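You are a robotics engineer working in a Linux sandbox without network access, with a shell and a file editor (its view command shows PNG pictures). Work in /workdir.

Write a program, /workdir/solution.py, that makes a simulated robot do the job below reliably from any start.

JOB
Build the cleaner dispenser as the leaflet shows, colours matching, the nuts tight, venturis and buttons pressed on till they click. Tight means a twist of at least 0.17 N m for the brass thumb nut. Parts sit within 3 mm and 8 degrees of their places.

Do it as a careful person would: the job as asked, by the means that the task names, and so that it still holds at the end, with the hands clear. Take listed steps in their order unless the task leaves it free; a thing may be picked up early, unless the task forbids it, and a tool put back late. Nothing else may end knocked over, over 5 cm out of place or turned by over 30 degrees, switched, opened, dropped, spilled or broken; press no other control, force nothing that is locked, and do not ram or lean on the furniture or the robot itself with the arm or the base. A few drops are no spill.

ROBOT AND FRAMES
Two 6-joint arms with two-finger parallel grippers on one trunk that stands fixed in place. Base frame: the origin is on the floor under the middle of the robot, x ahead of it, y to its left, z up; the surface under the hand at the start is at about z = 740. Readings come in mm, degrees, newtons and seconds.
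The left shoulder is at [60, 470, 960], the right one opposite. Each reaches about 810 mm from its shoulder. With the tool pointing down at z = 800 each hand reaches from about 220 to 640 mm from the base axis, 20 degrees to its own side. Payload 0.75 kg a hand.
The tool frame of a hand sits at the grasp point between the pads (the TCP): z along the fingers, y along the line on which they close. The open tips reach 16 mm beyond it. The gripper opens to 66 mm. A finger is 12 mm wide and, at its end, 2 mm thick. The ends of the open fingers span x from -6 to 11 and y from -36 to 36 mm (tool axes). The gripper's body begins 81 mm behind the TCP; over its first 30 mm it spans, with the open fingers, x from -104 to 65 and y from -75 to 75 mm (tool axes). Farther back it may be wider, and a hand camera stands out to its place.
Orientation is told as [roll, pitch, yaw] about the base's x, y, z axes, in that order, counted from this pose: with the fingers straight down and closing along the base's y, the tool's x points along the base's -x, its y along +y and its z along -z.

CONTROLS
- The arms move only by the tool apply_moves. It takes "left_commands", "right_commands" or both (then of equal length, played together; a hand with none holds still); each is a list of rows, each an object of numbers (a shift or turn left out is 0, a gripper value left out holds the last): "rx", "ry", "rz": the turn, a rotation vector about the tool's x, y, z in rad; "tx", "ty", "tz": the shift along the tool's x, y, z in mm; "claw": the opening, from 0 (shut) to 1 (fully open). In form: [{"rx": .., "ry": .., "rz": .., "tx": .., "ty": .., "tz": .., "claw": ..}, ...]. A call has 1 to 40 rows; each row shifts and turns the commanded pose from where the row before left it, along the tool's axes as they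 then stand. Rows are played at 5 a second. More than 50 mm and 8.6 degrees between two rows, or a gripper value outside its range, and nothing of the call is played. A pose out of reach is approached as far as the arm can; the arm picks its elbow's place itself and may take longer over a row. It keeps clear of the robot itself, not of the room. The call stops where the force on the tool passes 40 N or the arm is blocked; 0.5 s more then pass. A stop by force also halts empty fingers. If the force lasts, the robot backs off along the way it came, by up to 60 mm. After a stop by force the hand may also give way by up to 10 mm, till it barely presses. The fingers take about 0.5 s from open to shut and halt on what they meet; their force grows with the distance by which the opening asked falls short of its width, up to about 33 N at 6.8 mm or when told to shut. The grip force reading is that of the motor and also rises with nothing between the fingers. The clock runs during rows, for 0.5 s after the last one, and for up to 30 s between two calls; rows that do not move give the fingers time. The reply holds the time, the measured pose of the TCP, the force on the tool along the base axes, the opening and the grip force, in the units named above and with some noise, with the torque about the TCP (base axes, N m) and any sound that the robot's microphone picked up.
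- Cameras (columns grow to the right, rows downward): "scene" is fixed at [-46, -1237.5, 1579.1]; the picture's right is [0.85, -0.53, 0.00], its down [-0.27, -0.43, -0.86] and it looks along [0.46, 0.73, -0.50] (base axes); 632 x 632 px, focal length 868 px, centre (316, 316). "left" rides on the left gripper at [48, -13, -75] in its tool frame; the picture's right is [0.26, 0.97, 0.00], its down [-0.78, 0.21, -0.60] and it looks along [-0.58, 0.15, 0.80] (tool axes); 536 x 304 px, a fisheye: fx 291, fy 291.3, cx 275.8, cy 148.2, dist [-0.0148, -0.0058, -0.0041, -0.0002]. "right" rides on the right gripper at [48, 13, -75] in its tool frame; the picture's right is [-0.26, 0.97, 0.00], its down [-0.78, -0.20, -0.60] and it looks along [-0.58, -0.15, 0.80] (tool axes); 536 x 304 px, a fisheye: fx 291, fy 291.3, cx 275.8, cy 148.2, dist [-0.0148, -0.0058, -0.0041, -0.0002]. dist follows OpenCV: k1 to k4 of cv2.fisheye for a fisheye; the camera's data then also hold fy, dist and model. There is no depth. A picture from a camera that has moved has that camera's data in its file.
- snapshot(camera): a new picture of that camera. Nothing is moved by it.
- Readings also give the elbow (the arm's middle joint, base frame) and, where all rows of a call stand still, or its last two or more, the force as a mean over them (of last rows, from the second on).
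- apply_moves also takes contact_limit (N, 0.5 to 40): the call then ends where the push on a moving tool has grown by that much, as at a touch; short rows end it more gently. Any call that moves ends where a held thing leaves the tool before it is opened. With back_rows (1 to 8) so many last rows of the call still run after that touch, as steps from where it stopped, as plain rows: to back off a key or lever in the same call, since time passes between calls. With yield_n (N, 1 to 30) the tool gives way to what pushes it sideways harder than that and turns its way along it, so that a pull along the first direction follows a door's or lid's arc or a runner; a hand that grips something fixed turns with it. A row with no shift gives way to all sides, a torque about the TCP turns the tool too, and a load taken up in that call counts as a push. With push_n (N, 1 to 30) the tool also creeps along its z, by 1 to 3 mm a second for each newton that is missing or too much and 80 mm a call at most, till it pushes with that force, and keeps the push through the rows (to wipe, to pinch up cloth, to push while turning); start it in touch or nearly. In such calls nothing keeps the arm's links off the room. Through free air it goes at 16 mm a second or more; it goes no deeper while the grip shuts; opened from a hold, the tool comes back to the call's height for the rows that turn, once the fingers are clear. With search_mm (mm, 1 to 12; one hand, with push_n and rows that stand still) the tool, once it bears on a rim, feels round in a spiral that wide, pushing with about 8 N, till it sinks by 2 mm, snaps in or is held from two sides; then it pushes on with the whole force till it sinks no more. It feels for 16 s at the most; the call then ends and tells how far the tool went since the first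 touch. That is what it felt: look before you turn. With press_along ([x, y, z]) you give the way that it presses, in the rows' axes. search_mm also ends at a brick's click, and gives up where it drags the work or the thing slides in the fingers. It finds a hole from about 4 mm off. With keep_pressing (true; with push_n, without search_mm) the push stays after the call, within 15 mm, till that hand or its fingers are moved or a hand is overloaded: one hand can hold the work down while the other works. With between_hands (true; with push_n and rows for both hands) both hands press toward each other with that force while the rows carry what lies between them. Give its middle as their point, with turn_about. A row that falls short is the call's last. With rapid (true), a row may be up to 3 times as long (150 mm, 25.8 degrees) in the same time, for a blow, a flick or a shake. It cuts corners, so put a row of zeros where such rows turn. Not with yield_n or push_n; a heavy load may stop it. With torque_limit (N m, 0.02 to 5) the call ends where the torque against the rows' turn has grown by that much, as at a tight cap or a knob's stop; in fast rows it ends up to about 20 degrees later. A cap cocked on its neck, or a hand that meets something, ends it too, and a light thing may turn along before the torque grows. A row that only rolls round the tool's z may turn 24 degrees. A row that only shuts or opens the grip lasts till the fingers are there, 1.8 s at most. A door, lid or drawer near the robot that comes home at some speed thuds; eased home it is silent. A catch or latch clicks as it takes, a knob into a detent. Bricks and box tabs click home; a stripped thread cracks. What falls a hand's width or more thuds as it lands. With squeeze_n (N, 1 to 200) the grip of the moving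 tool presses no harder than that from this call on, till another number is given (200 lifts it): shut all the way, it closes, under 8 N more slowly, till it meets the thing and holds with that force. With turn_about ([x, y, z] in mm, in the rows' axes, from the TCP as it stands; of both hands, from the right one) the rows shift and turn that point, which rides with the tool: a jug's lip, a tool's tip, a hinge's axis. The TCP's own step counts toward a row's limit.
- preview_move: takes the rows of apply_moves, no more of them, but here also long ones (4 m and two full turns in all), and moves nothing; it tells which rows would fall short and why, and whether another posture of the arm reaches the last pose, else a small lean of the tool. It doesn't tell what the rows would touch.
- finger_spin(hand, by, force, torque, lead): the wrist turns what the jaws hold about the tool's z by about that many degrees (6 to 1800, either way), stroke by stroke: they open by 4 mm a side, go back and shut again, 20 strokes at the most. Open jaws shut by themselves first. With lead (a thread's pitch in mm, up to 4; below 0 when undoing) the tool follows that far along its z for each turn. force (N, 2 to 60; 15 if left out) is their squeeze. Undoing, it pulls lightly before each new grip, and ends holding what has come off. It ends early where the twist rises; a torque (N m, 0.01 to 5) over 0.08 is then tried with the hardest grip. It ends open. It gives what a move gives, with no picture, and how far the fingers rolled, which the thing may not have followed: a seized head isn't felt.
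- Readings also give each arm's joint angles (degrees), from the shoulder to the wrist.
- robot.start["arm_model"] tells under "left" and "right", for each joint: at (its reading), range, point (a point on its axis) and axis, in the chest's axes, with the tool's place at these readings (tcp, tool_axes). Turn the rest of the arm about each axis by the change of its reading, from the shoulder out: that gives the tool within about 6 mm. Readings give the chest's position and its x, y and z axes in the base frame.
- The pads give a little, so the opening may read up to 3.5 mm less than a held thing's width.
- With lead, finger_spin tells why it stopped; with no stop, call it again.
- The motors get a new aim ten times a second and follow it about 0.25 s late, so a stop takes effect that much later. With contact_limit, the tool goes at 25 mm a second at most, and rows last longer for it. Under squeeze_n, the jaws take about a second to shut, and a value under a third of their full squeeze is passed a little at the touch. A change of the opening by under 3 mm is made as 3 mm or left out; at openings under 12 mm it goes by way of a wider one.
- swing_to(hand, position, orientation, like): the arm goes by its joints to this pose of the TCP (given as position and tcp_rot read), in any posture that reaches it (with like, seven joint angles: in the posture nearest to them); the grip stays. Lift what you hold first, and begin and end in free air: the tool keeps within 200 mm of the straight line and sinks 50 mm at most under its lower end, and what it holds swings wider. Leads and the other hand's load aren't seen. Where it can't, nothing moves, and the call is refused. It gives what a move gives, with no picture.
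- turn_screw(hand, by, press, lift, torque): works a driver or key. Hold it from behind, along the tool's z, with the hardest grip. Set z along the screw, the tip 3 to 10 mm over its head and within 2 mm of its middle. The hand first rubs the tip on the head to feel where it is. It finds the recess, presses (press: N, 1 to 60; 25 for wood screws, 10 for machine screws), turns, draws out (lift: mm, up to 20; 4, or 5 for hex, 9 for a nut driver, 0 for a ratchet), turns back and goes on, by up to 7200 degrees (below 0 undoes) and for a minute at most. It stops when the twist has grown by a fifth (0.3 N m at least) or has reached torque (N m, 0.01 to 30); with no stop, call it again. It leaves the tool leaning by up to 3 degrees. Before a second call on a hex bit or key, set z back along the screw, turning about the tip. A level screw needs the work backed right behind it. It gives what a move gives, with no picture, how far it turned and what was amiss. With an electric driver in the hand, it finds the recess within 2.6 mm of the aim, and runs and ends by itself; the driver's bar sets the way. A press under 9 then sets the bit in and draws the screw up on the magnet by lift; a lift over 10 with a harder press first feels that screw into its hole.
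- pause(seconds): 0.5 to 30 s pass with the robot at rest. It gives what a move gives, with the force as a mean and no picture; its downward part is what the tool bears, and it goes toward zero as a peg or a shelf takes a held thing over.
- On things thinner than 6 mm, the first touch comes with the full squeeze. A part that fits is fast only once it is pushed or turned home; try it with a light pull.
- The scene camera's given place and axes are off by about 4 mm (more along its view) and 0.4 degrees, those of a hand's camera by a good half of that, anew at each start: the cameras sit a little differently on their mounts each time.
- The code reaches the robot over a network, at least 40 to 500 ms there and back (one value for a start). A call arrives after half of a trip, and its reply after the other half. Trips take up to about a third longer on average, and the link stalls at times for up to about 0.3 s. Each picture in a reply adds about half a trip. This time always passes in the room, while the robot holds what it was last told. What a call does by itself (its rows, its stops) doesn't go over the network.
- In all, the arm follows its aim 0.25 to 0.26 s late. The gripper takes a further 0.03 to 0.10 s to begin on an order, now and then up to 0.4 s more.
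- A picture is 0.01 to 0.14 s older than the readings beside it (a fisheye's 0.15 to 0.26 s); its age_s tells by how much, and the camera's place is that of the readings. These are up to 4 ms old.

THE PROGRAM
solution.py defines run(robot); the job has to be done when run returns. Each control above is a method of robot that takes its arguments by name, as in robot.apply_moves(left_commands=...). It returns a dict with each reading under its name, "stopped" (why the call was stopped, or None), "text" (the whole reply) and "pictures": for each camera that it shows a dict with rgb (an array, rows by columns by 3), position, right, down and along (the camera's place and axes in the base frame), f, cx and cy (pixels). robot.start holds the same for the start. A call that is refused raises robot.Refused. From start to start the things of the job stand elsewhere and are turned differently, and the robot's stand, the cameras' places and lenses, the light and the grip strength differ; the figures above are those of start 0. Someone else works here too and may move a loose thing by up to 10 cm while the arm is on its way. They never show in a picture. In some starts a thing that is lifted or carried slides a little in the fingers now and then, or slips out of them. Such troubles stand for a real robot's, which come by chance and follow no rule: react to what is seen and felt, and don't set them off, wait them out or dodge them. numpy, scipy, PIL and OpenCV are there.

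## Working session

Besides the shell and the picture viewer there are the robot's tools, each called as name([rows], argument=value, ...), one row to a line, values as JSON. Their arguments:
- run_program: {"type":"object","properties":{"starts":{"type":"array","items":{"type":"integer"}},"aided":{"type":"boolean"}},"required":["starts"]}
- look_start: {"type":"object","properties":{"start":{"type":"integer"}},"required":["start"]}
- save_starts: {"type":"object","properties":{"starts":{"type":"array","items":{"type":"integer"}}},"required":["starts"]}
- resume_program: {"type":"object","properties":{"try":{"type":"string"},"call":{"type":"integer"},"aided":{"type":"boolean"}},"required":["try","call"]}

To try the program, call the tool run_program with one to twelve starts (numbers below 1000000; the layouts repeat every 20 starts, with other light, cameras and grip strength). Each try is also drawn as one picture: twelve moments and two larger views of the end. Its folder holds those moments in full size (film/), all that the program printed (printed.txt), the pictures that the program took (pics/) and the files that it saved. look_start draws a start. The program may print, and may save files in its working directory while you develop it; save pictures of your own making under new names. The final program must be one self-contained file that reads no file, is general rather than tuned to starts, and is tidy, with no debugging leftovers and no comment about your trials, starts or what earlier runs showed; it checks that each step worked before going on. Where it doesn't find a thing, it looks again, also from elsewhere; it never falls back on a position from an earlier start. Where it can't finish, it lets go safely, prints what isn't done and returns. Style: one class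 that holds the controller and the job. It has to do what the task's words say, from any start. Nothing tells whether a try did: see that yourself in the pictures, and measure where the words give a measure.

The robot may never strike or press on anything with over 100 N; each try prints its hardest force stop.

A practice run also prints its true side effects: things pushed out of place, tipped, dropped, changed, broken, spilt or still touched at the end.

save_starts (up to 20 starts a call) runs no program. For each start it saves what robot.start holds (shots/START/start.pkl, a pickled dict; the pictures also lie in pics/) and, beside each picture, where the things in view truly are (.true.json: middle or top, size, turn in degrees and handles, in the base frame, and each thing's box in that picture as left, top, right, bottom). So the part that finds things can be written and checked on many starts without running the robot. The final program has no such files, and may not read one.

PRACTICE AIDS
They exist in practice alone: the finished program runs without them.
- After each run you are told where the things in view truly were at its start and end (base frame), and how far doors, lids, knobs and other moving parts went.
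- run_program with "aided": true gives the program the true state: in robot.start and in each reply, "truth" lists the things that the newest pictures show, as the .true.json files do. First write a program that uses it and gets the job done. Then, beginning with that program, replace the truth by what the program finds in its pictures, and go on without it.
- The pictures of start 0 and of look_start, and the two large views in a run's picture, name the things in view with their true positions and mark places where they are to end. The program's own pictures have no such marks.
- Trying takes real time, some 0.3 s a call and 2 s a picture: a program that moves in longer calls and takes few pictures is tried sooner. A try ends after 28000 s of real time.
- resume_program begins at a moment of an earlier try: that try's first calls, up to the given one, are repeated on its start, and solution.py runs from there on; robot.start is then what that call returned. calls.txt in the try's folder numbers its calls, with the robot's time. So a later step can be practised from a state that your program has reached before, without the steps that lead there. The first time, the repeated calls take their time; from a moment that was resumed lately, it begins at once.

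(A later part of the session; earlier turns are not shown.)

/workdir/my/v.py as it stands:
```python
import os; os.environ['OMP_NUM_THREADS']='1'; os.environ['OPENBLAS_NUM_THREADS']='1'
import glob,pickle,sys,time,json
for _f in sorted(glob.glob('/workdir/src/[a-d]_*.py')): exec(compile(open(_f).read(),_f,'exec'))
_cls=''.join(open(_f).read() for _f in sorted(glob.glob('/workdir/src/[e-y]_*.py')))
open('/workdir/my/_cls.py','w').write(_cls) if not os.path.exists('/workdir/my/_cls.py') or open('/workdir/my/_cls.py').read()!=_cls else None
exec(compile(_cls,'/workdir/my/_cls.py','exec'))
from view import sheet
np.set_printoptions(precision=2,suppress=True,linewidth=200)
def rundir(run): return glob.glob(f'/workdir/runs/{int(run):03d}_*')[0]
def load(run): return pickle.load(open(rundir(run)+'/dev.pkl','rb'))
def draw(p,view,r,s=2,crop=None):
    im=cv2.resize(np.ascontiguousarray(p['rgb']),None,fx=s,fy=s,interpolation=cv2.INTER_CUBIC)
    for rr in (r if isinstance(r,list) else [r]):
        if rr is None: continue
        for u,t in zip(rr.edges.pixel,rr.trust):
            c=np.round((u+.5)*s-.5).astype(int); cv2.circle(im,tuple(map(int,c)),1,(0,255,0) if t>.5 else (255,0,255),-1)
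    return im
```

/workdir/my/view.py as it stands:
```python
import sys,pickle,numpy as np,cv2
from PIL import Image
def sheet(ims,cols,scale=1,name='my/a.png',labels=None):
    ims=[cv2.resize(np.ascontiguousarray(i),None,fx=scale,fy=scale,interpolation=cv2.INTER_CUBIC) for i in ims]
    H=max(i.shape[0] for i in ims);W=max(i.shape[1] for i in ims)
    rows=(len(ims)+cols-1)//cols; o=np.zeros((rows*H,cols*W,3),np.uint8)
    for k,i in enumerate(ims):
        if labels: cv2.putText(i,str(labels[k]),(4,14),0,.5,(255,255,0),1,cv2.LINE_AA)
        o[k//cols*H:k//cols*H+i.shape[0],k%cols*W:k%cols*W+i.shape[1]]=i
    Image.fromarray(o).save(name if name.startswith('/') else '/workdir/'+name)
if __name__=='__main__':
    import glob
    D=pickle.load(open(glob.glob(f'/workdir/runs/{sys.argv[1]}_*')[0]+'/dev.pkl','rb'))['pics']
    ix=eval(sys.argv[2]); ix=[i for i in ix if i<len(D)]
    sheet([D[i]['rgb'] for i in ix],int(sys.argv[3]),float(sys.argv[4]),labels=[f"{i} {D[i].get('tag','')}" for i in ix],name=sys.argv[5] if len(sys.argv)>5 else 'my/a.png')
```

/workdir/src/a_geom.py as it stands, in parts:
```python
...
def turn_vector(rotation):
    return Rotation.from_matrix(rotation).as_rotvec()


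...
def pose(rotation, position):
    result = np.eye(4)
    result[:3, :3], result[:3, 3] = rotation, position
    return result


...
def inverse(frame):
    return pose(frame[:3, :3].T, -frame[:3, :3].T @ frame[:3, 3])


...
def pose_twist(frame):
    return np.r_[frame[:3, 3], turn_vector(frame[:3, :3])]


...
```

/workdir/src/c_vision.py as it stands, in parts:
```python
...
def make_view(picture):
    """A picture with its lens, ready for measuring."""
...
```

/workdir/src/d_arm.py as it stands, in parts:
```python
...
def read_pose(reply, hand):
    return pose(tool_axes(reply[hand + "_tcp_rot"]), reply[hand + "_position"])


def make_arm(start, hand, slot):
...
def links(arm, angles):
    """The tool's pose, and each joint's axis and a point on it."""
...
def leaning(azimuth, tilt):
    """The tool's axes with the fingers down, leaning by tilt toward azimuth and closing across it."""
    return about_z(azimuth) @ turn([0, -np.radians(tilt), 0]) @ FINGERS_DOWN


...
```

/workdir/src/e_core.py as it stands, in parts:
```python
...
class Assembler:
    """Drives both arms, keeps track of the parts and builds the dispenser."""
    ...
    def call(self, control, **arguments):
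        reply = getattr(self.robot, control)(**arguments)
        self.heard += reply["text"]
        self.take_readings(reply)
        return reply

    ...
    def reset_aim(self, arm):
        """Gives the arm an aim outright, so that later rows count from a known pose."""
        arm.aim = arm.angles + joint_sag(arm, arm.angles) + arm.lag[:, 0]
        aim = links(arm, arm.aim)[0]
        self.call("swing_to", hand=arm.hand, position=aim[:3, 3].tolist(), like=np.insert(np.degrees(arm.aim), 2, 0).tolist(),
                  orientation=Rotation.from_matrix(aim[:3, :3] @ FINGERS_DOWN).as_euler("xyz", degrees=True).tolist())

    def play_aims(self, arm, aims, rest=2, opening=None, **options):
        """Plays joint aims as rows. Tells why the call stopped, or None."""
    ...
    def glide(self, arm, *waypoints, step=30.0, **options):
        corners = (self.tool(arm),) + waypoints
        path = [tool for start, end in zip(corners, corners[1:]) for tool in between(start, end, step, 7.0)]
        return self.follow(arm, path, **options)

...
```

```bash
cd /workdir; cat > my/t14.py <<'E'
from v import *
for run in (7,8):
  D=load(run); s=D['start']
  for k,h in enumerate(('left','right')):
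    arm=make_arm(s,h,0); E=[];F=[];G=[]
    for p in D['pics']:
        if p['cam']!=h: continue
        st=p['state']; T=read_pose(st,h); C=make_view(p).read
        e=pose_twist(inverse(T)@C@inverse(arm.mount)); E.append(np.r_[e[:3],np.degrees(e[3:])])
        Q=links(arm,np.radians(st[h+'_joint angles'])[JOINTS])[0]
        e=pose_twist(inverse(Q)@C@inverse(arm.mount)); G.append(np.r_[e[:3],np.degrees(e[3:])])
    for l in D['log']:
        st=l['r']
        if l['hand']!=h: continue
        T=read_pose(st,h); Q=links(arm,np.radians(st[h+'_joint angles'])[JOINTS])[0]
        e=pose_twist(inverse(T)@Q); F.append(np.r_[e[:3],np.degrees(e[3:])])
    print(run,h,'cam-vs-read',np.mean(E,0),np.std(E,0),'\n   cam-vs-fk',np.mean(G,0),np.std(G,0),'\n   fk-vs-read',np.mean(F,0),np.std(F,0))
M=[]
for i in range(20):
    s=pickle.load(open(f'shots/{i}/start.pkl','rb')); a=make_arm(s,'left',0); M.append(np.r_[a.mount[:3,3],np.degrees(turn_vector(a.mount[:3,:3]))])
print(np.mean(M,0),np.std(M,0))
E
python3 my/t14.py
```

```text
7 left cam-vs-read [-0.04  0.13  0.17 -0.03 -0.01 -0.02] [0.22 0.32 0.12 0.05 0.05 0.03] 
   cam-vs-fk [-0.06  0.1   0.25 -0.03  0.01 -0.03] [0.33 0.41 0.21 0.06 0.05 0.05] 
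   fk-vs-read [ 0.03  0.03 -0.06  0.01 -0.01  0.01] [0.24 0.29 0.2  0.05 0.03 0.06]
7 right cam-vs-read [ 0.27 -0.11  0.14 -0.04  0.03 -0.04] [0.16 0.33 0.2  0.03 0.04 0.03] 
   cam-vs-fk [ 0.32 -0.19  0.26 -0.03  0.04 -0.03] [0.27 0.4  0.34 0.04 0.05 0.05] 
   fk-vs-read [-0.03  0.12 -0.11 -0.   -0.   -0.  ] [0.29 0.3  0.27 0.05 0.05 0.05]
8 left cam-vs-read [-0.1   0.18 -0.01  0.    0.01 -0.01] [0.1  0.05 0.14 0.03 0.03 0.03] 
   cam-vs-fk [-0.13 -0.08 -0.09  0.03 -0.01 -0.02] [0.19 0.14 0.2  0.02 0.04 0.04] 
   fk-vs-read [-0.02  0.07  0.04 -0.01  0.   -0.01] [0.22 0.28 0.26 0.04 0.05 0.05]
8 right cam-vs-read [ 0.23 -0.31  0.13  0.06 -0.04 -0.03] [0.14 0.1  0.15 0.03 0.03 0.03] 
   cam-vs-fk [ 0.25 -0.18  0.2   0.05 -0.02 -0.03] [0.16 0.09 0.15 0.01 0.03 0.03] 
   fk-vs-read [ 0.07 -0.01 -0.    0.   -0.01  0.01] [0.26 0.22 0.28 0.04 0.05 0.05]
[ 47.75 -12.62 -74.45 -31.14 -23.99  72.44] [0.59 0.44 0.31 0.07 0.06 0.05]
```

```bash
cd /workdir; cat > my/t15.py <<'E'
from v import *
D=load(10); arm=make_arm(D['start'],'right',0)
eul=lambda T: Rotation.from_matrix(T[:3,:3]@FINGERS_DOWN).as_euler('xyz',degrees=True)
for tag,aim,a in D['log']:
    A=links(arm,aim)[0]; T=links(arm,a)[0]
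    print(f'{tag:6}',eul(A),eul(T),A[:3,3],T[:3,3])
E
python3 my/t15.py
```

```text
--     [ 2.7   1.2  19.31] [ 1.9  2.3 20. ] [ 435.1  -116.97  886.09] [ 431.2 -119.4  877.5]
tiny   [ 2.71  1.24 19.3 ] [ 1.9  2.2 20. ] [ 434.85 -116.7   885.97] [ 431.3 -119.3  877.5]
tiny   [ 2.73  1.28 19.3 ] [ 1.9  2.2 19.9] [ 434.6  -116.42  885.86] [ 431.5 -119.2  877.6]
tiny   [ 2.74  1.32 19.29] [ 2.1  2.6 19.8] [ 434.35 -116.15  885.75] [ 431.3 -118.4  876.8]
tiny   [ 2.76  1.36 19.29] [ 2.1  2.6 19.8] [ 434.1  -115.87  885.63] [ 431.4 -118.4  876.7]
tiny   [ 2.77  1.4  19.28] [ 2.1  2.6 19.8] [ 433.85 -115.6   885.52] [ 431.4 -118.3  876.6]
tiny   [ 2.79  1.44 19.27] [ 2.1  2.6 19.7] [ 433.59 -115.32  885.41] [ 431.4 -118.3  876.5]
tiny   [ 2.8   1.48 19.27] [ 2.1  2.6 19.7] [ 433.34 -115.05  885.3 ] [ 431.4 -118.3  876.4]
tiny   [ 2.82  1.52 19.26] [ 2.1  2.5 19.7] [ 433.09 -114.78  885.18] [ 431.7 -118.   876.3]
tiny   [ 2.83  1.56 19.26] [ 2.1  2.5 19.7] [ 432.84 -114.5   885.07] [ 431.5 -117.8  876.1]
tiny   [ 2.84  1.6  19.25] [ 2.2  3.1 19.6] [ 432.59 -114.23  884.96] [ 429.6 -118.3  876.1]
tiny   [ 2.86  1.64 19.24] [ 2.2  3.1 19.5] [ 432.34 -113.96  884.85] [ 429.6 -118.2  875.7]
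tiny   [ 2.87  1.68 19.24] [ 2.2  3.1 19.5] [ 432.08 -113.68  884.73] [ 429.8 -118.   875.8]
tiny   [ 2.89  1.72 19.23] [ 2.2  3.1 19.5] [ 431.83 -113.41  884.62] [ 429.8 -117.9  875.8]
tiny   [ 2.9   1.76 19.23] [ 2.2  3.  19.4] [ 431.58 -113.14  884.51] [ 429.7 -117.4  875.8]
--     [ 2.9   1.76 19.23] [ 2.2  3.  19.4] [ 431.58 -113.14  884.51] [ 429.7 -117.4  875.8]
hold   [ 2.9   1.76 19.23] [ 2.2  3.  19.4] [ 431.58 -113.14  884.51] [ 429.8 -117.2  875.8]
hold   [ 2.9   1.76 19.23] [ 2.2  3.  19.4] [ 431.58 -113.14  884.51] [ 429.8 -117.1  875.8]
hold   [ 2.9   1.76 19.23] [ 2.2  3.  19.4] [ 431.58 -113.14  884.51] [ 429.7 -117.   875.7]
hold   [ 2.9   1.76 19.23] [ 2.2  3.  19.4] [ 431.58 -113.14  884.51] [ 429.7 -116.9  875.6]
hold   [ 2.9   1.76 19.23] [ 2.2  3.  19.4] [ 431.58 -113.14  884.51] [ 430.1 -117.   875.5]
--     [ 2.34  1.06 19.3 ] [ 1.5  2.4 19.6] [ 432.92 -119.84  889.41] [ 429.8 -124.2  880.3]
mid    [ 2.46  1.39 19.25] [ 1.9  2.6 19.2] [ 430.85 -117.56  888.48] [ 428.6 -122.5  879.5]
mid    [ 2.58  1.73 19.19] [ 1.9  3.1 19.2] [ 428.77 -115.28  887.55] [ 427.2 -121.4  878. ]
mid    [ 2.69  2.07 19.15] [ 2.   3.1 19.3] [ 426.67 -113.02  886.63] [ 425.3 -118.9  877.8]
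mid    [ 2.81  2.41 19.1 ] [ 2.   3.6 18.9] [ 424.55 -110.77  885.71] [ 423.2 -116.4  876.6]
mid    [ 2.92  2.75 19.05] [ 2.1  4.1 19. ] [ 422.42 -108.54  884.79] [ 420.9 -114.1  875.8]
mid    [ 3.02  3.09 19.01] [ 2.1  4.1 19. ] [ 420.28 -106.31  883.88] [ 418.7 -111.7  875.6]
mid    [ 3.13  3.43 18.97] [ 2.2  4.7 19.1] [ 418.11 -104.1   882.97] [ 416.5 -109.6  874.4]
mid    [ 3.23  3.78 18.93] [ 2.6  4.8 19. ] [ 415.93 -101.91  882.06] [ 414.3 -106.8  873.9]
mid    [ 3.33  4.12 18.89] [ 2.6  5.3 19.1] [413.74 -99.72 881.16] [ 412.3 -106.   872.8]
mid    [ 3.42  4.47 18.85] [ 2.7  5.7 18.8] [411.53 -97.56 880.26] [ 410.2 -103.7  870.8]
--     [ 2.22  1.64 19.52] [ 1.5  2.7 20. ] [ 429.71 -120.98  887.29] [ 425.9 -124.8  878.4]
mid5   [ 2.34  1.98 19.47] [ 1.5  3.3 19.7] [ 427.65 -118.7   886.37] [ 425.8 -123.7  878.2]
mid5   [ 2.45  2.31 19.42] [ 1.5  3.4 19.6] [ 425.57 -116.44  885.45] [ 424.4 -121.8  877. ]
mid5   [ 2.57  2.65 19.37] [ 1.8  3.8 19.5] [ 423.48 -114.19  884.54] [ 422.9 -118.4  876.6]
mid5   [ 2.68  2.99 19.32] [ 1.8  4.3 19.6] [ 421.37 -111.96  883.63] [ 420.3 -116.2  875.1]
mid5   [ 2.79  3.33 19.28] [ 1.8  4.4 19.6] [ 419.24 -109.73  882.73] [ 419.6 -114.9  874.4]
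mid5   [ 2.89  3.67 19.23] [ 1.9  4.9 19.1] [ 417.1  -107.52  881.83] [ 417.8 -112.9  873.6]
mid5   [ 2.99  4.01 19.19] [ 2.3  5.1 19.2] [ 414.94 -105.33  880.93] [ 415.6 -110.2  873.7]
mid5   [ 3.09  4.35 19.15] [ 2.3  5.6 19.4] [ 412.77 -103.14  880.04] [ 413.5 -108.3  872.5]
--     [ 2.22  1.56 19.52] [ 1.4  3.  19.9] [ 429.34 -120.32  887.02] [ 428.5 -124.6  879.4]
rest8  [ 2.34  1.89 19.46] [ 1.3  3.  19.7] [ 427.27 -118.05  886.1 ] [ 428.1 -123.5  878.4]
rest8  [ 2.45  2.23 19.41] [ 1.4  3.5 19.8] [ 425.19 -115.79  885.18] [ 426.5 -121.2  877.5]
rest8  [ 2.56  2.57 19.36] [ 1.9  3.6 19.4] [ 423.09 -113.55  884.27] [ 425.  -118.3  877.3]
rest8  [ 2.67  2.91 19.31] [ 2.   4.  19.6] [ 420.98 -111.32  883.36] [ 422.  -116.2  876.1]
rest8  [ 2.78  3.25 19.27] [ 2.1  4.5 19.2] [ 418.85 -109.1   882.45] [ 419.3 -114.6  874.9]
rest8  [ 2.89  3.59 19.22] [ 2.2  5.  19.2] [ 416.7  -106.89  881.55] [ 417.6 -112.6  873.2]
```

```bash
cd /workdir; cat > solution.py <<'E'
import sys; sys.path.insert(0,'/workdir/my')
from v import *
def run(robot):
    J=Assembler(robot); arm=J.right; J.reset_aim(arm)
    p=[450,-150,880]; G=pose(leaning(40,0),p)
    def show(tag,r): print(tag,r['time'],r['right_position'],r['right_tcp_rot'],r['right_joint angles'])
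    def rows(rs): return J.call('apply_moves',right_commands=rs+[dict(tx=0.)]*2)
    def swing(aim):
        A=links(arm,aim)[0]; arm.aim=aim
        return J.call("swing_to", hand=arm.hand, position=A[:3, 3].tolist(), like=np.insert(np.degrees(aim), 2, 0).tolist(),orientation=Rotation.from_matrix(A[:3, :3] @ FINGERS_DOWN).as_euler("xyz", degrees=True).tolist())
    J.glide(arm,G); a0=arm.aim
    r=rows([dict(ry=.005)]*8); print(r['text']); show('ry',r)
    for k in range(12): show('ry',rows([dict(ry=.002)]))
    print(robot.preview_move(right_commands=[dict(tx=1.23,ry=.0123)])['text'])
    for t in (.04,.14,.26,.4,.6):
        swing(a0); show('z0',rows([dict(tz=3.)]*8)); show(f'z {t*36:.1f}',rows([dict(tz=t)]*36))
    d=np.radians([1,1,-1,1,1,1.])*.5
    swing(a0); r=swing(a0+3*d); print(r['text']); r=swing(a0+5*d)
    for k in range(14):
        r=swing(arm.aim+.1*d); print('swing',r['time'],np.degrees(arm.aim-arm.angles),r['right_tcp_rot'])
E
```

```text
(no output)
```

run_program(starts=[4], aided=true)

```text
start 4: the program ran to its end; ended at 106 s after 48 calls; force stops 0; side effects: none; picture: runs/011_start4/film.png
truly, at the start (base frame, mm): dispenser chassis middle [520.0, -13.0, 771.0], turned -81.0 degrees; red piston middle [558.0, 241.0, 770.0], turned 121.0 degrees; yellow metering tip middle [705.0, 256.0, 758.0], turned 99.0 degrees; return spring middle [463.0, -244.0, 751.0], turned 70.0 degrees; blue piston middle [611.0, 349.0, 770.0], turned 93.0 degrees; purple metering tip middle [693.0, 335.0, 758.0], turned 99.0 degrees; return spring middle [376.0, -225.0, 751.0], turned 54.0 degrees; green piston middle [618.0, 216.0, 770.0], turned 65.0 degrees; orange metering tip middle [699.0, 296.0, 758.0], turned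 99.0 degrees; return spring middle [384.0, -339.0, 751.0], turned 129.0 degrees; valve cover middle [693.0, -371.0, 747.0], turned -82.0 degrees; venturi middle [359.0, 134.0, 756.0], turned -51.0 degrees; red push button middle [510.0, -384.0, 749.0], turned 101.0 degrees; venturi middle [462.0, 236.0, 756.0], turned -111.0 degrees; blue push button middle [597.0, -285.0, 749.0], turned 76.0 degrees; venturi middle [503.0, 306.0, 756.0], turned -84.0 degrees
truly, at the end (base frame, mm): dispenser chassis middle [520.0, -13.0, 771.0], turned -81.0 degrees; red piston middle [558.0, 241.0, 770.0], turned 121.0 degrees; yellow metering tip middle [705.0, 256.0, 758.0], turned 99.0 degrees; return spring middle [463.0, -244.0, 751.0], turned 70.0 degrees; purple metering tip middle [693.0, 335.0, 758.0], turned 99.0 degrees; return spring middle [376.0, -225.0, 751.0], turned 54.0 degrees; green piston middle [618.0, 216.0, 770.0], turned 65.0 degrees; orange metering tip middle [699.0, 296.0, 758.0], turned 99.0 degrees; return spring middle [384.0, -339.0, 751.0], turned 129.0 degrees; valve cover middle [693.0, -371.0, 747.0], turned -82.0 degrees; venturi middle [359.0, 134.0, 756.0], turned -51.0 degrees; red push button middle [510.0, -384.0, 749.0], turned 101.0 degrees; venturi middle [462.0, 236.0, 756.0], turned -111.0 degrees; blue push button middle [597.0, -285.0, 749.0], turned 76.0 degrees; venturi middle [503.0, 306.0, 756.0], turned -84.0 degrees; green push button middle [420.0, -221.0, 749.0], turned 85.0 degrees
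, -2.3, 40.0] [39.2, 35.8, 0.0, 73.7, 0.3, 68.3, -1.0]
z 1.4 38.1 [457.6, -145.3, 866.9] [0.2, -2.0, 40.0] [39.1, 35.9, 0.0, 73.9, 0.3, 68.3, -1.1]
z0 42.0 [458.1, -144.9, 868.8] [0.2, -2.3, 40.0] [39.1, 35.7, 0.0, 73.8, 0.3, 68.2, -1.1]
z 5.0 50.5 [457.4, -145.5, 863.9] [0.3, -2.1, 40.0] [39.1, 36.0, 0.0, 74.3, 0.3, 67.7, -1.1]
z0 54.5 [457.4, -145.7, 868.3] [0.3, -2.2, 40.0] [39.1, 35.6, 0.0, 74.2, 0.3, 68.1, -1.1]
z 9.4 62.9 [457.8, -145.5, 857.8] [0.3, -2.2, 40.0] [39.1, 36.5, 0.0, 74.7, 0.3, 66.7, -1.1]
z0 67.0 [458.3, -145.0, 869.0] [0.3, -2.3, 40.0] [39.1, 35.7, 0.0, 73.8, 0.3, 68.3, -1.1]
z 14.4 75.4 [457.3, -145.9, 853.6] [0.3, -2.0, 40.0] [39.1, 36.8, 0.0, 75.0, 0.3, 66.3, -1.1]
z0 79.5 [458.1, -145.3, 868.7] [0.3, -2.3, 40.0] [39.1, 35.7, 0.0, 74.0, 0.4, 68.2, -1.1]
z 21.6 88.0 [459.1, -144.4, 847.2] [0.3, -2.2, 40.0] [39.1, 37.5, 0.0, 75.0, 0.4, 65.3, -1.1]
time: 90.2
left_position: [325.0, 718.9, 1069.3]
left_tcp_rot: [-1.1, 1.2, 0.3]
left_contact_force: [0.0, -0.5, -0.4]
left_torque: [-0.02, 0.0, 0.03]
left_gripper_width: 66.0
left_gripper_force: 0.1
left_joint angles: [-43.2, 1.9, 0.0, 86.0, -0.1, 93.8, -43.0]
left_elbow: [111.0, 518.0, 1258.1]
right_position: [443.6, -135.4, 880.8]
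right_tcp_rot: [1.5, -0.1, 39.8]
right_contact_force: [-6.0, -6.1, -1.0]
right_torque: [0.03, -0.09, 0.11]
right_gripper_width: 66.0
right_gripper_force: 0.1
right_joint angles: [40.5, 35.4, 0.0, 71.9, 1.6, 72.6, 0.1]
right_elbow: [228.8, -325.8, 1169.8]
chest position: [0.1, 0.2, 960.0]
chest axes: [[1.0, 0.0, 0.0], [0.0, 1.0, 0.0], [0.0, 0.0, 1.0]]
swing 92.3 [ 0.2  -0.4  -1.2   0.11  0.29  0.33] [2.5, 1.0, 39.5]
swing 93.4 [ 0.23 -0.37 -1.19  0.16  0.3   0.37] [2.5, 1.0, 39.5]
swing 94.4 [ 0.2  -0.33 -1.29  0.21  0.41  0.24] [2.5, 1.0, 39.4]
swing 95.5 [ 0.22 -0.3  -1.29  0.26  0.43  0.26] [2.5, 1.0, 39.4]
swing 96.5 [ 0.26 -0.28 -1.29  0.31  0.46  0.29] [2.5, 1.0, 39.4]
swing 97.5 [ 0.33 -0.56 -0.84  0.04 -0.05  0.43] [2.8, 1.4, 39.4]
swing 98.6 [ 0.34 -0.55 -0.82  0.09 -0.03  0.44] [2.8, 1.4, 39.4]
swing 99.6 [ 0.26 -0.52 -0.8   0.14 -0.02  0.45] [2.8, 1.4, 39.5]
swing 100.6 [ 0.25 -0.48 -0.83  0.19  0.03  0.44] [2.8, 1.4, 39.5]
swing 101.7 [ 0.26 -0.45 -0.87  0.24  0.09  0.45] [2.8, 1.4, 39.5]
swing 102.8 [ 0.13 -0.37 -0.98  0.28  0.27  0.33] [2.8, 1.3, 39.5]
swing 103.8 [ 0.18 -0.34 -1.01  0.33  0.32  0.38] [2.8, 1.3, 39.5]
swing 104.9 [ 0.21 -0.45 -1.01  0.15  0.1   0.16] [3.0, 1.7, 39.2]
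swing 105.9 [ 0.26 -0.5  -0.96  0.2   0.06  0.2 ] [3.0, 1.8, 39.2]
```

```bash
cd /workdir; cat runs/011_start4/printed.txt | cut -c1-400 | head -70
```

```text
time: 7.7
left_position: [325.1, 718.5, 1069.3]
left_tcp_rot: [-1.1, 1.2, 0.2]
left_contact_force: [-0.4, -0.6, -0.4]
left_mean force: [-0.57, -1.37, -0.78]
left_torque: [0.04, -0.08, 0.02]
left_gripper_width: 66.0
left_gripper_force: 0.1
left_joint angles: [-43.1, 1.8, 0.0, 86.0, -0.1, 93.8, -42.9]
left_elbow: [111.0, 517.1, 1258.0]
right_position: [454.6, -148.7, 888.7]
right_tcp_rot: [0.1, 0.7, 40.1]
right_contact_force: [-8.0, -5.6, -0.1]
right_mean force: [-7.32, -6.62, -0.52]
right_torque: [0.07, -0.07, 0.0]
right_gripper_width: 66.0
right_gripper_force: 0.1
right_joint angles: [39.1, 35.5, 0.0, 70.2, 0.1, 75.0, -1.0]
right_elbow: [233.0, -329.0, 1170.0]
right joints allow a turn about the tool's z of: [170.0, -170.0]
chest position: [0.1, 0.2, 960.0]
chest axes: [[1.0, 0.0, 0.0], [0.0, 1.0, 0.0], [0.0, 0.0, 1.0]]
ry 7.7 [454.6, -148.7, 888.7] [0.1, 0.7, 40.1] [39.1, 35.5, 0.0, 70.2, 0.1, 75.0, -1.0]
ry 9.1 [454.8, -148.5, 888.7] [0.1, 0.7, 40.1] [39.1, 35.5, 0.0, 70.2, 0.1, 75.0, -1.0]
ry 10.6 [454.7, -148.6, 888.2] [0.1, 1.0, 40.1] [39.1, 35.8, 0.0, 69.8, 0.1, 75.4, -1.0]
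ry 12.1 [454.8, -148.4, 888.3] [0.1, 1.0, 40.1] [39.1, 35.8, 0.0, 69.8, 0.1, 75.4, -1.0]
ry 13.6 [454.7, -148.5, 888.6] [0.1, 1.3, 40.1] [39.1, 36.0, 0.0, 69.4, 0.1, 75.9, -1.0]
ry 15.0 [454.9, -148.3, 888.7] [0.1, 1.3, 40.1] [39.1, 36.0, 0.0, 69.3, 0.1, 75.9, -1.0]
ry 16.4 [455.0, -148.2, 888.7] [0.1, 1.2, 40.1] [39.1, 36.0, 0.0, 69.3, 0.1, 75.9, -1.0]
ry 17.9 [454.7, -148.5, 888.8] [0.1, 1.5, 40.1] [39.1, 36.1, 0.0, 69.1, 0.1, 76.3, -1.0]
ry 19.4 [454.8, -148.4, 888.7] [0.1, 1.5, 40.1] [39.2, 36.2, 0.0, 69.1, 0.1, 76.3, -1.0]
ry 20.8 [454.8, -148.3, 888.3] [0.1, 1.8, 40.1] [39.2, 36.4, 0.0, 68.7, 0.1, 76.7, -1.0]
ry 22.2 [454.7, -148.3, 888.4] [0.1, 1.8, 40.1] [39.2, 36.4, 0.0, 68.7, 0.1, 76.8, -1.0]
ry 23.7 [454.8, -148.3, 889.1] [0.1, 2.1, 40.1] [39.2, 36.6, 0.0, 68.2, 0.1, 77.3, -1.0]
ry 25.2 [454.9, -148.2, 889.2] [0.1, 2.1, 40.1] [39.2, 36.6, 0.0, 68.2, 0.1, 77.3, -1.0]
every row is in reach
z0 29.5 [458.4, -144.6, 869.0] [0.2, -2.3, 40.0] [39.2, 35.8, 0.0, 73.7, 0.3, 68.3, -1.0]
z 1.4 38.1 [457.6, -145.3, 866.9] [0.2, -2.0, 40.0] [39.1, 35.9, 0.0, 73.9, 0.3, 68.3, -1.1]
z0 42.0 [458.1, -144.9, 868.8] [0.2, -2.3, 40.0] [39.1, 35.7, 0.0, 73.8, 0.3, 68.2, -1.1]
z 5.0 50.5 [457.4, -145.5, 863.9] [0.3, -2.1, 40.0] [39.1, 36.0, 0.0, 74.3, 0.3, 67.7, -1.1]
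z0 54.5 [457.4, -145.7, 868.3] [0.3, -2.2, 40.0] [39.1, 35.6, 0.0, 74.2, 0.3, 68.1, -1.1]
z 9.4 62.9 [457.8, -145.5, 857.8] [0.3, -2.2, 40.0] [39.1, 36.5, 0.0, 74.7, 0.3, 66.7, -1.1]
z0 67.0 [458.3, -145.0, 869.0] [0.3, -2.3, 40.0] [39.1, 35.7, 0.0, 73.8, 0.3, 68.3, -1.1]
z 14.4 75.4 [457.3, -145.9, 853.6] [0.3, -2.0, 40.0] [39.1, 36.8, 0.0, 75.0, 0.3, 66.3, -1.1]
z0 79.5 [458.1, -145.3, 868.7] [0.3, -2.3, 40.0] [39.1, 35.7, 0.0, 74.0, 0.4, 68.2, -1.1]
z 21.6 88.0 [459.1, -144.4, 847.2] [0.3, -2.2, 40.0] [39.1, 37.5, 0.0, 75.0, 0.4, 65.3, -1.1]
time: 90.2
left_position: [325.0, 718.9, 1069.3]
left_tcp_rot: [-1.1, 1.2, 0.3]
left_contact_force: [0.0, -0.5, -0.4]
left_torque: [-0.02, 0.0, 0.03]
left_gripper_width: 66.0
left_gripper_force: 0.1
left_joint angles: [-43.2, 1.9, 0.0, 86.0, -0.1, 93.8, -43.0]
left_elbow: [111.0, 518.0, 1258.1]
right_position: [443.6, -135.4, 880.8]
right_tcp_rot: [1.5, -0.1, 39.8]
right_contact_force: [-6.0, -6.1, -1.0]
right_torque: [0.03, -0.09, 0.11]
right_gripper_width: 66.0
right_gripper_force: 0.1
right_joint angles: [40.5, 35.4, 0.0, 71.9, 1.6, 72.6, 0.1]
right_elbow: [228.8, -325.8, 1169.8]
chest position: [0.1, 0.2, 960.0]
chest axes: [[1.0, 0.0, 0.0], [0.0, 1.0, 0.0], [0.0, 0.0, 1.0]]
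swing 92.3 [ 0.2  -0.4  -1.2   0.11  0.29  0.33] [2.5, 1.0, 39.5]
swing 93.4 [ 0.23 -0.37 -1.19  0.16  0.3   0.37] [2.5, 1.0, 39.5]
swing 94.4 [ 0.2  -0.33 -1.29  0.21  0.41  0.24] [2.5, 1.0, 39.4]
swing 95.5 [ 0.22 -0.3  -1.29  0.26  0.43  0.26] [2.5, 1.0, 39.4]
swing 96.5 [ 0.26 -0.28 -1.29  0.31  0.46  0.29] [2.5, 1.0, 39.4]
```

```bash
cd /workdir; cat > solution.py <<'E'
import sys; sys.path.insert(0,'/workdir/my')
from v import *
def run(robot):
    J=Assembler(robot); arm=J.right; J.reset_aim(arm)
    P=np.array([560,-470,880.]); J.glide(arm,pose(leaning(0,0),P))
    def sw(p,x=0,z=0):
        J.call("swing_to", hand=arm.hand, position=(P+[x,0,z]).tolist(),orientation=[0,p,0]); r=J.call('pause',seconds=.6)
        return (round(p,2),r['right_tcp_rot'][1],round(r['right_position'][0]-P[0]-x,1),round(r['right_position'][2]-P[2]-z,1))
    sw(-6); sw(-3); print('fine',[sw(p) for p in np.arange(0,1.9,.1)])
    o=[]
    for p in np.arange(0,1.2,.1): sw(p-5); o.append(sw(p))
    print('big',o)
    sw(-6,40); sw(-3,20); print('withpos',[sw(p,-p*10) for p in np.arange(0,1.5,.1)])
    sw(-6,40); sw(-3,20); print('pos',[(x,*sw(0,-x)[1:]) for x in np.arange(0,3.1,.25).tolist()])
E
```

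```text
(no output)
```

run_program(starts=[4], aided=true)

```text
start 4: the program ran to its end; ended at 204 s after 156 calls; force stops 0; side effects: none; picture: runs/012_start4/film.png
truly, at the start (base frame, mm): dispenser chassis middle [520.0, -13.0, 771.0], turned -81.0 degrees; red piston middle [558.0, 241.0, 770.0], turned 121.0 degrees; yellow metering tip middle [705.0, 256.0, 758.0], turned 99.0 degrees; return spring middle [463.0, -244.0, 751.0], turned 70.0 degrees; blue piston middle [611.0, 349.0, 770.0], turned 93.0 degrees; purple metering tip middle [693.0, 335.0, 758.0], turned 99.0 degrees; return spring middle [376.0, -225.0, 751.0], turned 54.0 degrees; green piston middle [618.0, 216.0, 770.0], turned 65.0 degrees; orange metering tip middle [699.0, 296.0, 758.0], turned 99.0 degrees; return spring middle [384.0, -339.0, 751.0], turned 129.0 degrees; valve cover middle [693.0, -371.0, 747.0], turned -82.0 degrees; venturi middle [359.0, 134.0, 756.0], turned -51.0 degrees; red push button middle [510.0, -384.0, 749.0], turned 101.0 degrees; venturi middle [462.0, 236.0, 756.0], turned -111.0 degrees; blue push button middle [597.0, -285.0, 749.0], turned 76.0 degrees; venturi middle [503.0, 306.0, 756.0], turned -84.0 degrees
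truly, at the end (base frame, mm): dispenser chassis middle [520.0, -13.0, 771.0], turned -81.0 degrees; red piston middle [558.0, 241.0, 770.0], turned 121.0 degrees; yellow metering tip middle [705.0, 256.0, 758.0], turned 99.0 degrees; return spring middle [463.0, -244.0, 751.0], turned 70.0 degrees; blue piston middle [611.0, 349.0, 770.0], turned 93.0 degrees; purple metering tip middle [693.0, 335.0, 758.0], turned 99.0 degrees; return spring middle [376.0, -225.0, 751.0], turned 54.0 degrees; green piston middle [618.0, 216.0, 770.0], turned 65.0 degrees; orange metering tip middle [699.0, 296.0, 758.0], turned 99.0 degrees; return spring middle [384.0, -339.0, 751.0], turned 129.0 degrees; valve cover middle [693.0, -371.0, 747.0], turned -82.0 degrees; venturi middle [359.0, 134.0, 756.0], turned -51.0 degrees; red push button middle [510.0, -384.0, 749.0], turned 101.0 degrees; venturi middle [462.0, 236.0, 756.0], turned -111.0 degrees; blue push button middle [597.0, -285.0, 749.0], turned 76.0 degrees; venturi middle [503.0, 306.0, 756.0], turned -84.0 degrees
1), np.float64(-8.8)), (np.float64(1.6), 2.6, np.float64(-4.9), np.float64(-8.8)), (np.float64(1.7), 2.5, np.float64(-4.7), np.float64(-8.8)), (np.float64(1.8), 3.2, np.float64(-5.4), np.float64(-8.5))]
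big [(np.float64(0.0), 1.3, np.float64(-5.7), np.float64(-8.5)), (np.float64(0.1), 1.2, np.float64(-5.2), np.float64(-8.8)), (np.float64(0.2), 1.6, np.float64(-5.2), np.float64(-9.3)), (np.float64(0.3), 1.6, np.float64(-5.7), np.float64(-9.4)), (np.float64(0.4), 1.5, np.float64(-5.7), np.float64(-9.2)), (np.float64(0.5), 1.7, np.float64(-5.9), np.float64(-9.3)), (np.float64(0.6), 2.0, np.float64(-5.3), np.float64(-8.9)), (np.float64(0.7), 2.0, np.float64(-5.8), np.float64(-9.1)), (np.float64(0.8), 2.1, np.float64(-5.2), np.float64(-8.9)), (np.float64(0.9), 2.1, np.float64(-5.9), np.float64(-8.7)), (np.float64(1.0), 2.3, np.float64(-5.3), np.float64(-8.9)), (np.float64(1.1), 2.4, np.float64(-5.0), np.float64(-9.3))]
withpos [(np.float64(0.0), 2.0, np.float64(-3.4), np.float64(-17.2)), (np.float64(0.1), 2.1, np.float64(-3.7), np.float64(-17.2)), (np.float64(0.2), 2.1, np.float64(-3.8), np.float64(-18.1)), (np.float64(0.3), 2.1, np.float64(-4.0), np.float64(-17.4)), (np.float64(0.4), 2.3, np.float64(-3.7), np.float64(-17.0)), (np.float64(0.5), 2.5, np.float64(-3.7), np.float64(-17.7)), (np.float64(0.6), 2.5, np.float64(-4.0), np.float64(-17.1)), (np.float64(0.7), 3.1, np.float64(-5.1), np.float64(-16.6)), (np.float64(0.8), 3.0, np.float64(-3.7), np.float64(-16.5)), (np.float64(0.9), 3.1, np.float64(-4.3), np.float64(-17.8)), (np.float64(1.0), 3.1, np.float64(-3.5), np.float64(-17.6)), (np.float64(1.1), 3.1, np.float64(-3.8), np.float64(-17.5)), (np.float64(1.2), 3.1, np.float64(-4.1), np.float64(-16.6)), (np.float64(1.3), 3.4, np.float64(-3.9), np.float64(-16.1)), (np.float64(1.4), 3.4, np.float64(-3.2), np.float64(-15.8))]
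pos [(0.0, 2.0, np.float64(-3.3), np.float64(-17.9)), (0.25, 2.0, np.float64(-3.4), np.float64(-17.7)), (0.5, 2.0, np.float64(-3.3), np.float64(-17.5)), (0.75, 2.0, np.float64(-3.2), np.float64(-17.2)), (1.0, 2.1, np.float64(-3.7), np.float64(-17.4)), (1.25, 2.1, np.float64(-3.6), np.float64(-17.2)), (1.5, 2.1, np.float64(-3.6), np.float64(-17.0)), (1.75, 2.0, np.float64(-3.5), np.float64(-16.8)), (2.0, 2.2, np.float64(-4.3), np.float64(-17.0)), (2.25, 2.1, np.float64(-4.0), np.float64(-16.9)), (2.5, 2.1, np.float64(-4.0), np.float64(-16.7)), (2.75, 2.1, np.float64(-3.8), np.float64(-16.6)), (3.0, 2.1, np.float64(-3.6), np.float64(-16.4))]
```

```bash
cd /workdir; sed 's/np.float64//g; s/[()]//g' runs/012_start4/printed.txt | cut -c1-900
```

```text
fine [0.0, 1.4, -5.4, -8.8, 0.1, 1.3, -5.1, -8.7, 0.2, 1.3, -5.0, -8.7, 0.3, 1.5, -5.4, -8.6, 0.4, 1.5, -5.2, -8.5, 0.5, 1.5, -4.9, -8.6, 0.6, 1.5, -4.7, -8.6, 0.7, 2.2, -5.2, -9.5, 0.8, 2.1, -5.1, -9.2, 0.9, 2.1, -4.8, -9.2, 1.0, 2.1, -4.6, -9.1, 1.1, 2.5, -5.6, -9.1, 1.2, 2.4, -5.2, -8.8, 1.3, 2.6, -5.6, -8.9, 1.4, 2.6, -5.3, -8.8, 1.5, 2.6, -5.1, -8.8, 1.6, 2.6, -4.9, -8.8, 1.7, 2.5, -4.7, -8.8, 1.8, 3.2, -5.4, -8.5]
big [0.0, 1.3, -5.7, -8.5, 0.1, 1.2, -5.2, -8.8, 0.2, 1.6, -5.2, -9.3, 0.3, 1.6, -5.7, -9.4, 0.4, 1.5, -5.7, -9.2, 0.5, 1.7, -5.9, -9.3, 0.6, 2.0, -5.3, -8.9, 0.7, 2.0, -5.8, -9.1, 0.8, 2.1, -5.2, -8.9, 0.9, 2.1, -5.9, -8.7, 1.0, 2.3, -5.3, -8.9, 1.1, 2.4, -5.0, -9.3]
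withpos [0.0, 2.0, -3.4, -17.2, 0.1, 2.1, -3.7, -17.2, 0.2, 2.1, -3.8, -18.1, 0.3, 2.1, -4.0, -17.4, 0.4, 2.3, -3.7, -17.0, 0.5, 2.5, -3.7, -17.7, 0.6, 2.5, -4.0, -17.1, 0.7, 3.1, -5.1, -16.6, 0.8, 3.0, -3.7, -16.5, 0.9, 3.1, -4.3, -17.8, 1.0, 3.1, -3.5, -17.6, 1.1, 3.1, -3.8, -17.5, 1.2, 3.1, -4.1, -16.6, 1.3, 3.4, -3.9, -16.1, 1.4, 3.4, -3.2, -15.8]
pos [0.0, 2.0, -3.3, -17.9, 0.25, 2.0, -3.4, -17.7, 0.5, 2.0, -3.3, -17.5, 0.75, 2.0, -3.2, -17.2, 1.0, 2.1, -3.7, -17.4, 1.25, 2.1, -3.6, -17.2, 1.5, 2.1, -3.6, -17.0, 1.75, 2.0, -3.5, -16.8, 2.0, 2.2, -4.3, -17.0, 2.25, 2.1, -4.0, -16.9, 2.5, 2.1, -4.0, -16.7, 2.75, 2.1, -3.8, -16.6, 3.0, 2.1, -3.6, -16.4]
```

```bash
cd /workdir; cat > solution.py <<'E'
import sys; sys.path.insert(0,'/workdir/my')
from v import *
def run(robot):
    J=Assembler(robot); arm=J.right; J.reset_aim(arm)
    p=[450,-150,880]; G=pose(leaning(20,0),p)
    d=np.radians([1,1,-1,1,1,0.])*.5; R=np.radians([0,0,0,0,0,1.])
    def show(tag): print(tag,np.degrees(arm.aim-arm.angles))
    for name,sc,amp,n,N in (('tiny',.1,1,1,9),('tiny2',.1,2.5,2,9),('mid',.5,1,1,8),('mid3',.5,2.5,2,8)):
        J.glide(arm,G); J.reset_aim(arm); J.play_aims(arm,[arm.aim+d*k for k in range(1,7)]); show('--')
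        for k in range(N):
            a=arm.aim+sc*d; J.play_aims(arm,[a+amp*R,a]*n,rest=2); show(name)
E
```

```text
(no output)
```

run_program(starts=[4], aided=true)

```text
start 4: the program ran to its end; ended at 88 s after 47 calls; force stops 0; side effects: none; picture: runs/013_start4/film.png
truly, at the start (base frame, mm): dispenser chassis middle [520.0, -13.0, 771.0], turned -81.0 degrees; red piston middle [558.0, 241.0, 770.0], turned 121.0 degrees; yellow metering tip middle [705.0, 256.0, 758.0], turned 99.0 degrees; return spring middle [463.0, -244.0, 751.0], turned 70.0 degrees; blue piston middle [611.0, 349.0, 770.0], turned 93.0 degrees; purple metering tip middle [693.0, 335.0, 758.0], turned 99.0 degrees; return spring middle [376.0, -225.0, 751.0], turned 54.0 degrees; green piston middle [618.0, 216.0, 770.0], turned 65.0 degrees; orange metering tip middle [699.0, 296.0, 758.0], turned 99.0 degrees; return spring middle [384.0, -339.0, 751.0], turned 129.0 degrees; valve cover middle [693.0, -371.0, 747.0], turned -82.0 degrees; venturi middle [359.0, 134.0, 756.0], turned -51.0 degrees; red push button middle [510.0, -384.0, 749.0], turned 101.0 degrees; venturi middle [462.0, 236.0, 756.0], turned -111.0 degrees; blue push button middle [597.0, -285.0, 749.0], turned 76.0 degrees; venturi middle [503.0, 306.0, 756.0], turned -84.0 degrees
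truly, at the end (base frame, mm): dispenser chassis middle [520.0, -13.0, 771.0], turned -81.0 degrees; red piston middle [558.0, 241.0, 770.0], turned 121.0 degrees; yellow metering tip middle [705.0, 256.0, 758.0], turned 99.0 degrees; return spring middle [463.0, -244.0, 751.0], turned 70.0 degrees; blue piston middle [611.0, 349.0, 770.0], turned 93.0 degrees; purple metering tip middle [693.0, 335.0, 758.0], turned 99.0 degrees; return spring middle [376.0, -225.0, 751.0], turned 54.0 degrees; green piston middle [618.0, 216.0, 770.0], turned 65.0 degrees; orange metering tip middle [699.0, 296.0, 758.0], turned 99.0 degrees; return spring middle [384.0, -339.0, 751.0], turned 129.0 degrees; valve cover middle [693.0, -371.0, 747.0], turned -82.0 degrees; venturi middle [359.0, 134.0, 756.0], turned -51.0 degrees; red push button middle [510.0, -384.0, 749.0], turned 101.0 degrees; venturi middle [462.0, 236.0, 756.0], turned -111.0 degrees; blue push button middle [597.0, -285.0, 749.0], turned 76.0 degrees; venturi middle [503.0, 306.0, 756.0], turned -84.0 degrees
-- [ 0.17 -0.54 -0.85  0.1   0.   -0.01]
tiny [ 0.22 -0.76 -0.53  0.08 -0.23 -0.2 ]
tiny [ 0.18 -0.75 -0.48  0.2  -0.04 -0.4 ]
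tiny [ 0.15 -0.71 -0.59  0.02  0.07 -0.42]
tiny [ 0.14 -0.68 -0.62  0.   -0.08 -0.37]
tiny [ 0.15 -0.7  -0.58  0.11 -0.18 -0.43]
tiny [ 0.11 -0.72 -0.51  0.13 -0.27 -0.43]
tiny [ 0.15 -0.55 -0.79  0.22  0.3  -0.42]
tiny [ 0.19 -0.69 -0.66  0.06 -0.21 -0.4 ]
tiny [ 0.25 -0.64 -0.67  0.08  0.03 -0.38]
-- [ 0.27 -0.47 -0.98  0.03 -0.    0.12]
tiny2 [ 0.16 -0.48 -0.97  0.1   0.16 -0.34]
tiny2 [ 0.14 -0.54 -0.85  0.21  0.35 -0.62]
tiny2 [ 0.18 -0.58 -0.78 -0.01 -0.07 -0.47]
tiny2 [ 0.2  -0.55 -0.78  0.08  0.05 -0.31]
tiny2 [ 0.2  -0.73 -0.57  0.08 -0.33 -0.56]
tiny2 [ 0.15 -0.76 -0.54  0.11 -0.07 -0.45]
tiny2 [ 0.07 -0.74 -0.55  0.16  0.3  -0.68]
tiny2 [ 0.08 -0.65 -0.71  0.06  0.04 -0.79]
tiny2 [ 0.15 -0.82 -0.46  0.02 -0.28 -0.36]
-- [ 0.23 -0.37 -1.14  0.03  0.13 -0.03]
mid [ 0.19 -0.38 -1.16  0.07  0.17 -0.17]
mid [ 0.22 -0.52 -0.99 -0.02  0.1  -0.32]
mid [ 0.21 -0.6  -0.88  0.15  0.13 -0.47]
mid [ 0.15 -0.75 -0.71  0.17  0.01 -0.34]
mid [ 0.25 -0.55 -0.96  0.05  0.24 -0.3 ]
mid [ 0.28 -0.61 -0.73  0.06 -0.03 -0.39]
mid [ 0.28 -0.62 -0.77  0.07 -0.06 -0.4 ]
mid [ 0.27 -0.77 -0.52  0.13 -0.16 -0.35]
-- [ 0.21 -0.23 -1.45  0.15  0.42  0.1 ]
mid3 [ 0.21 -0.41 -1.01  0.04  0.14 -0.48]
mid3 [ 0.25 -0.68 -0.65 -0.01  0.08 -0.42]
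mid3 [ 0.22 -0.91 -0.37  0.04 -0.29 -0.38]
mid3 [ 0.17 -0.78 -0.51  0.02  0.19 -0.51]
mid3 [ 0.27 -0.65 -0.72  0.    0.07 -0.32]
mid3 [ 0.23 -0.69 -0.76  0.01  0.06 -0.36]
mid3 [ 0.32 -0.67 -0.66  0.06 -0.06 -0.3 ]
mid3 [ 0.27 -0.55 -0.71  0.05 -0.   -0.26]
```

```bash
cd /workdir; cat > solution.py <<'E'
import sys; sys.path.insert(0,'/workdir/my')
from v import *
def run(robot):
    J=Assembler(robot); arm=J.right; J.reset_aim(arm)
    P=np.array([560,-470,880.]); J.glide(arm,pose(leaning(0,0),P)); J.reset_aim(arm)
    def rows(rs,tag=None):
        r=J.call('apply_moves',right_commands=rs+[dict(tx=0.)]*4)
        if tag: print(tag,r['right_position'][::2],r['right_tcp_rot'][1],r['right_mean force'][::2],r['right_torque'][1],np.degrees(arm.angles[[1,2,4]]))
    rows([dict(ry=.02)]*3)
    for k in range(22): rows([dict(ry=.001)],'ry')
    rows([dict(tx=5.)]*5)
    for k in range(24): rows([dict(tx=.2)],'tx')
E
```

```text
(no output)
```

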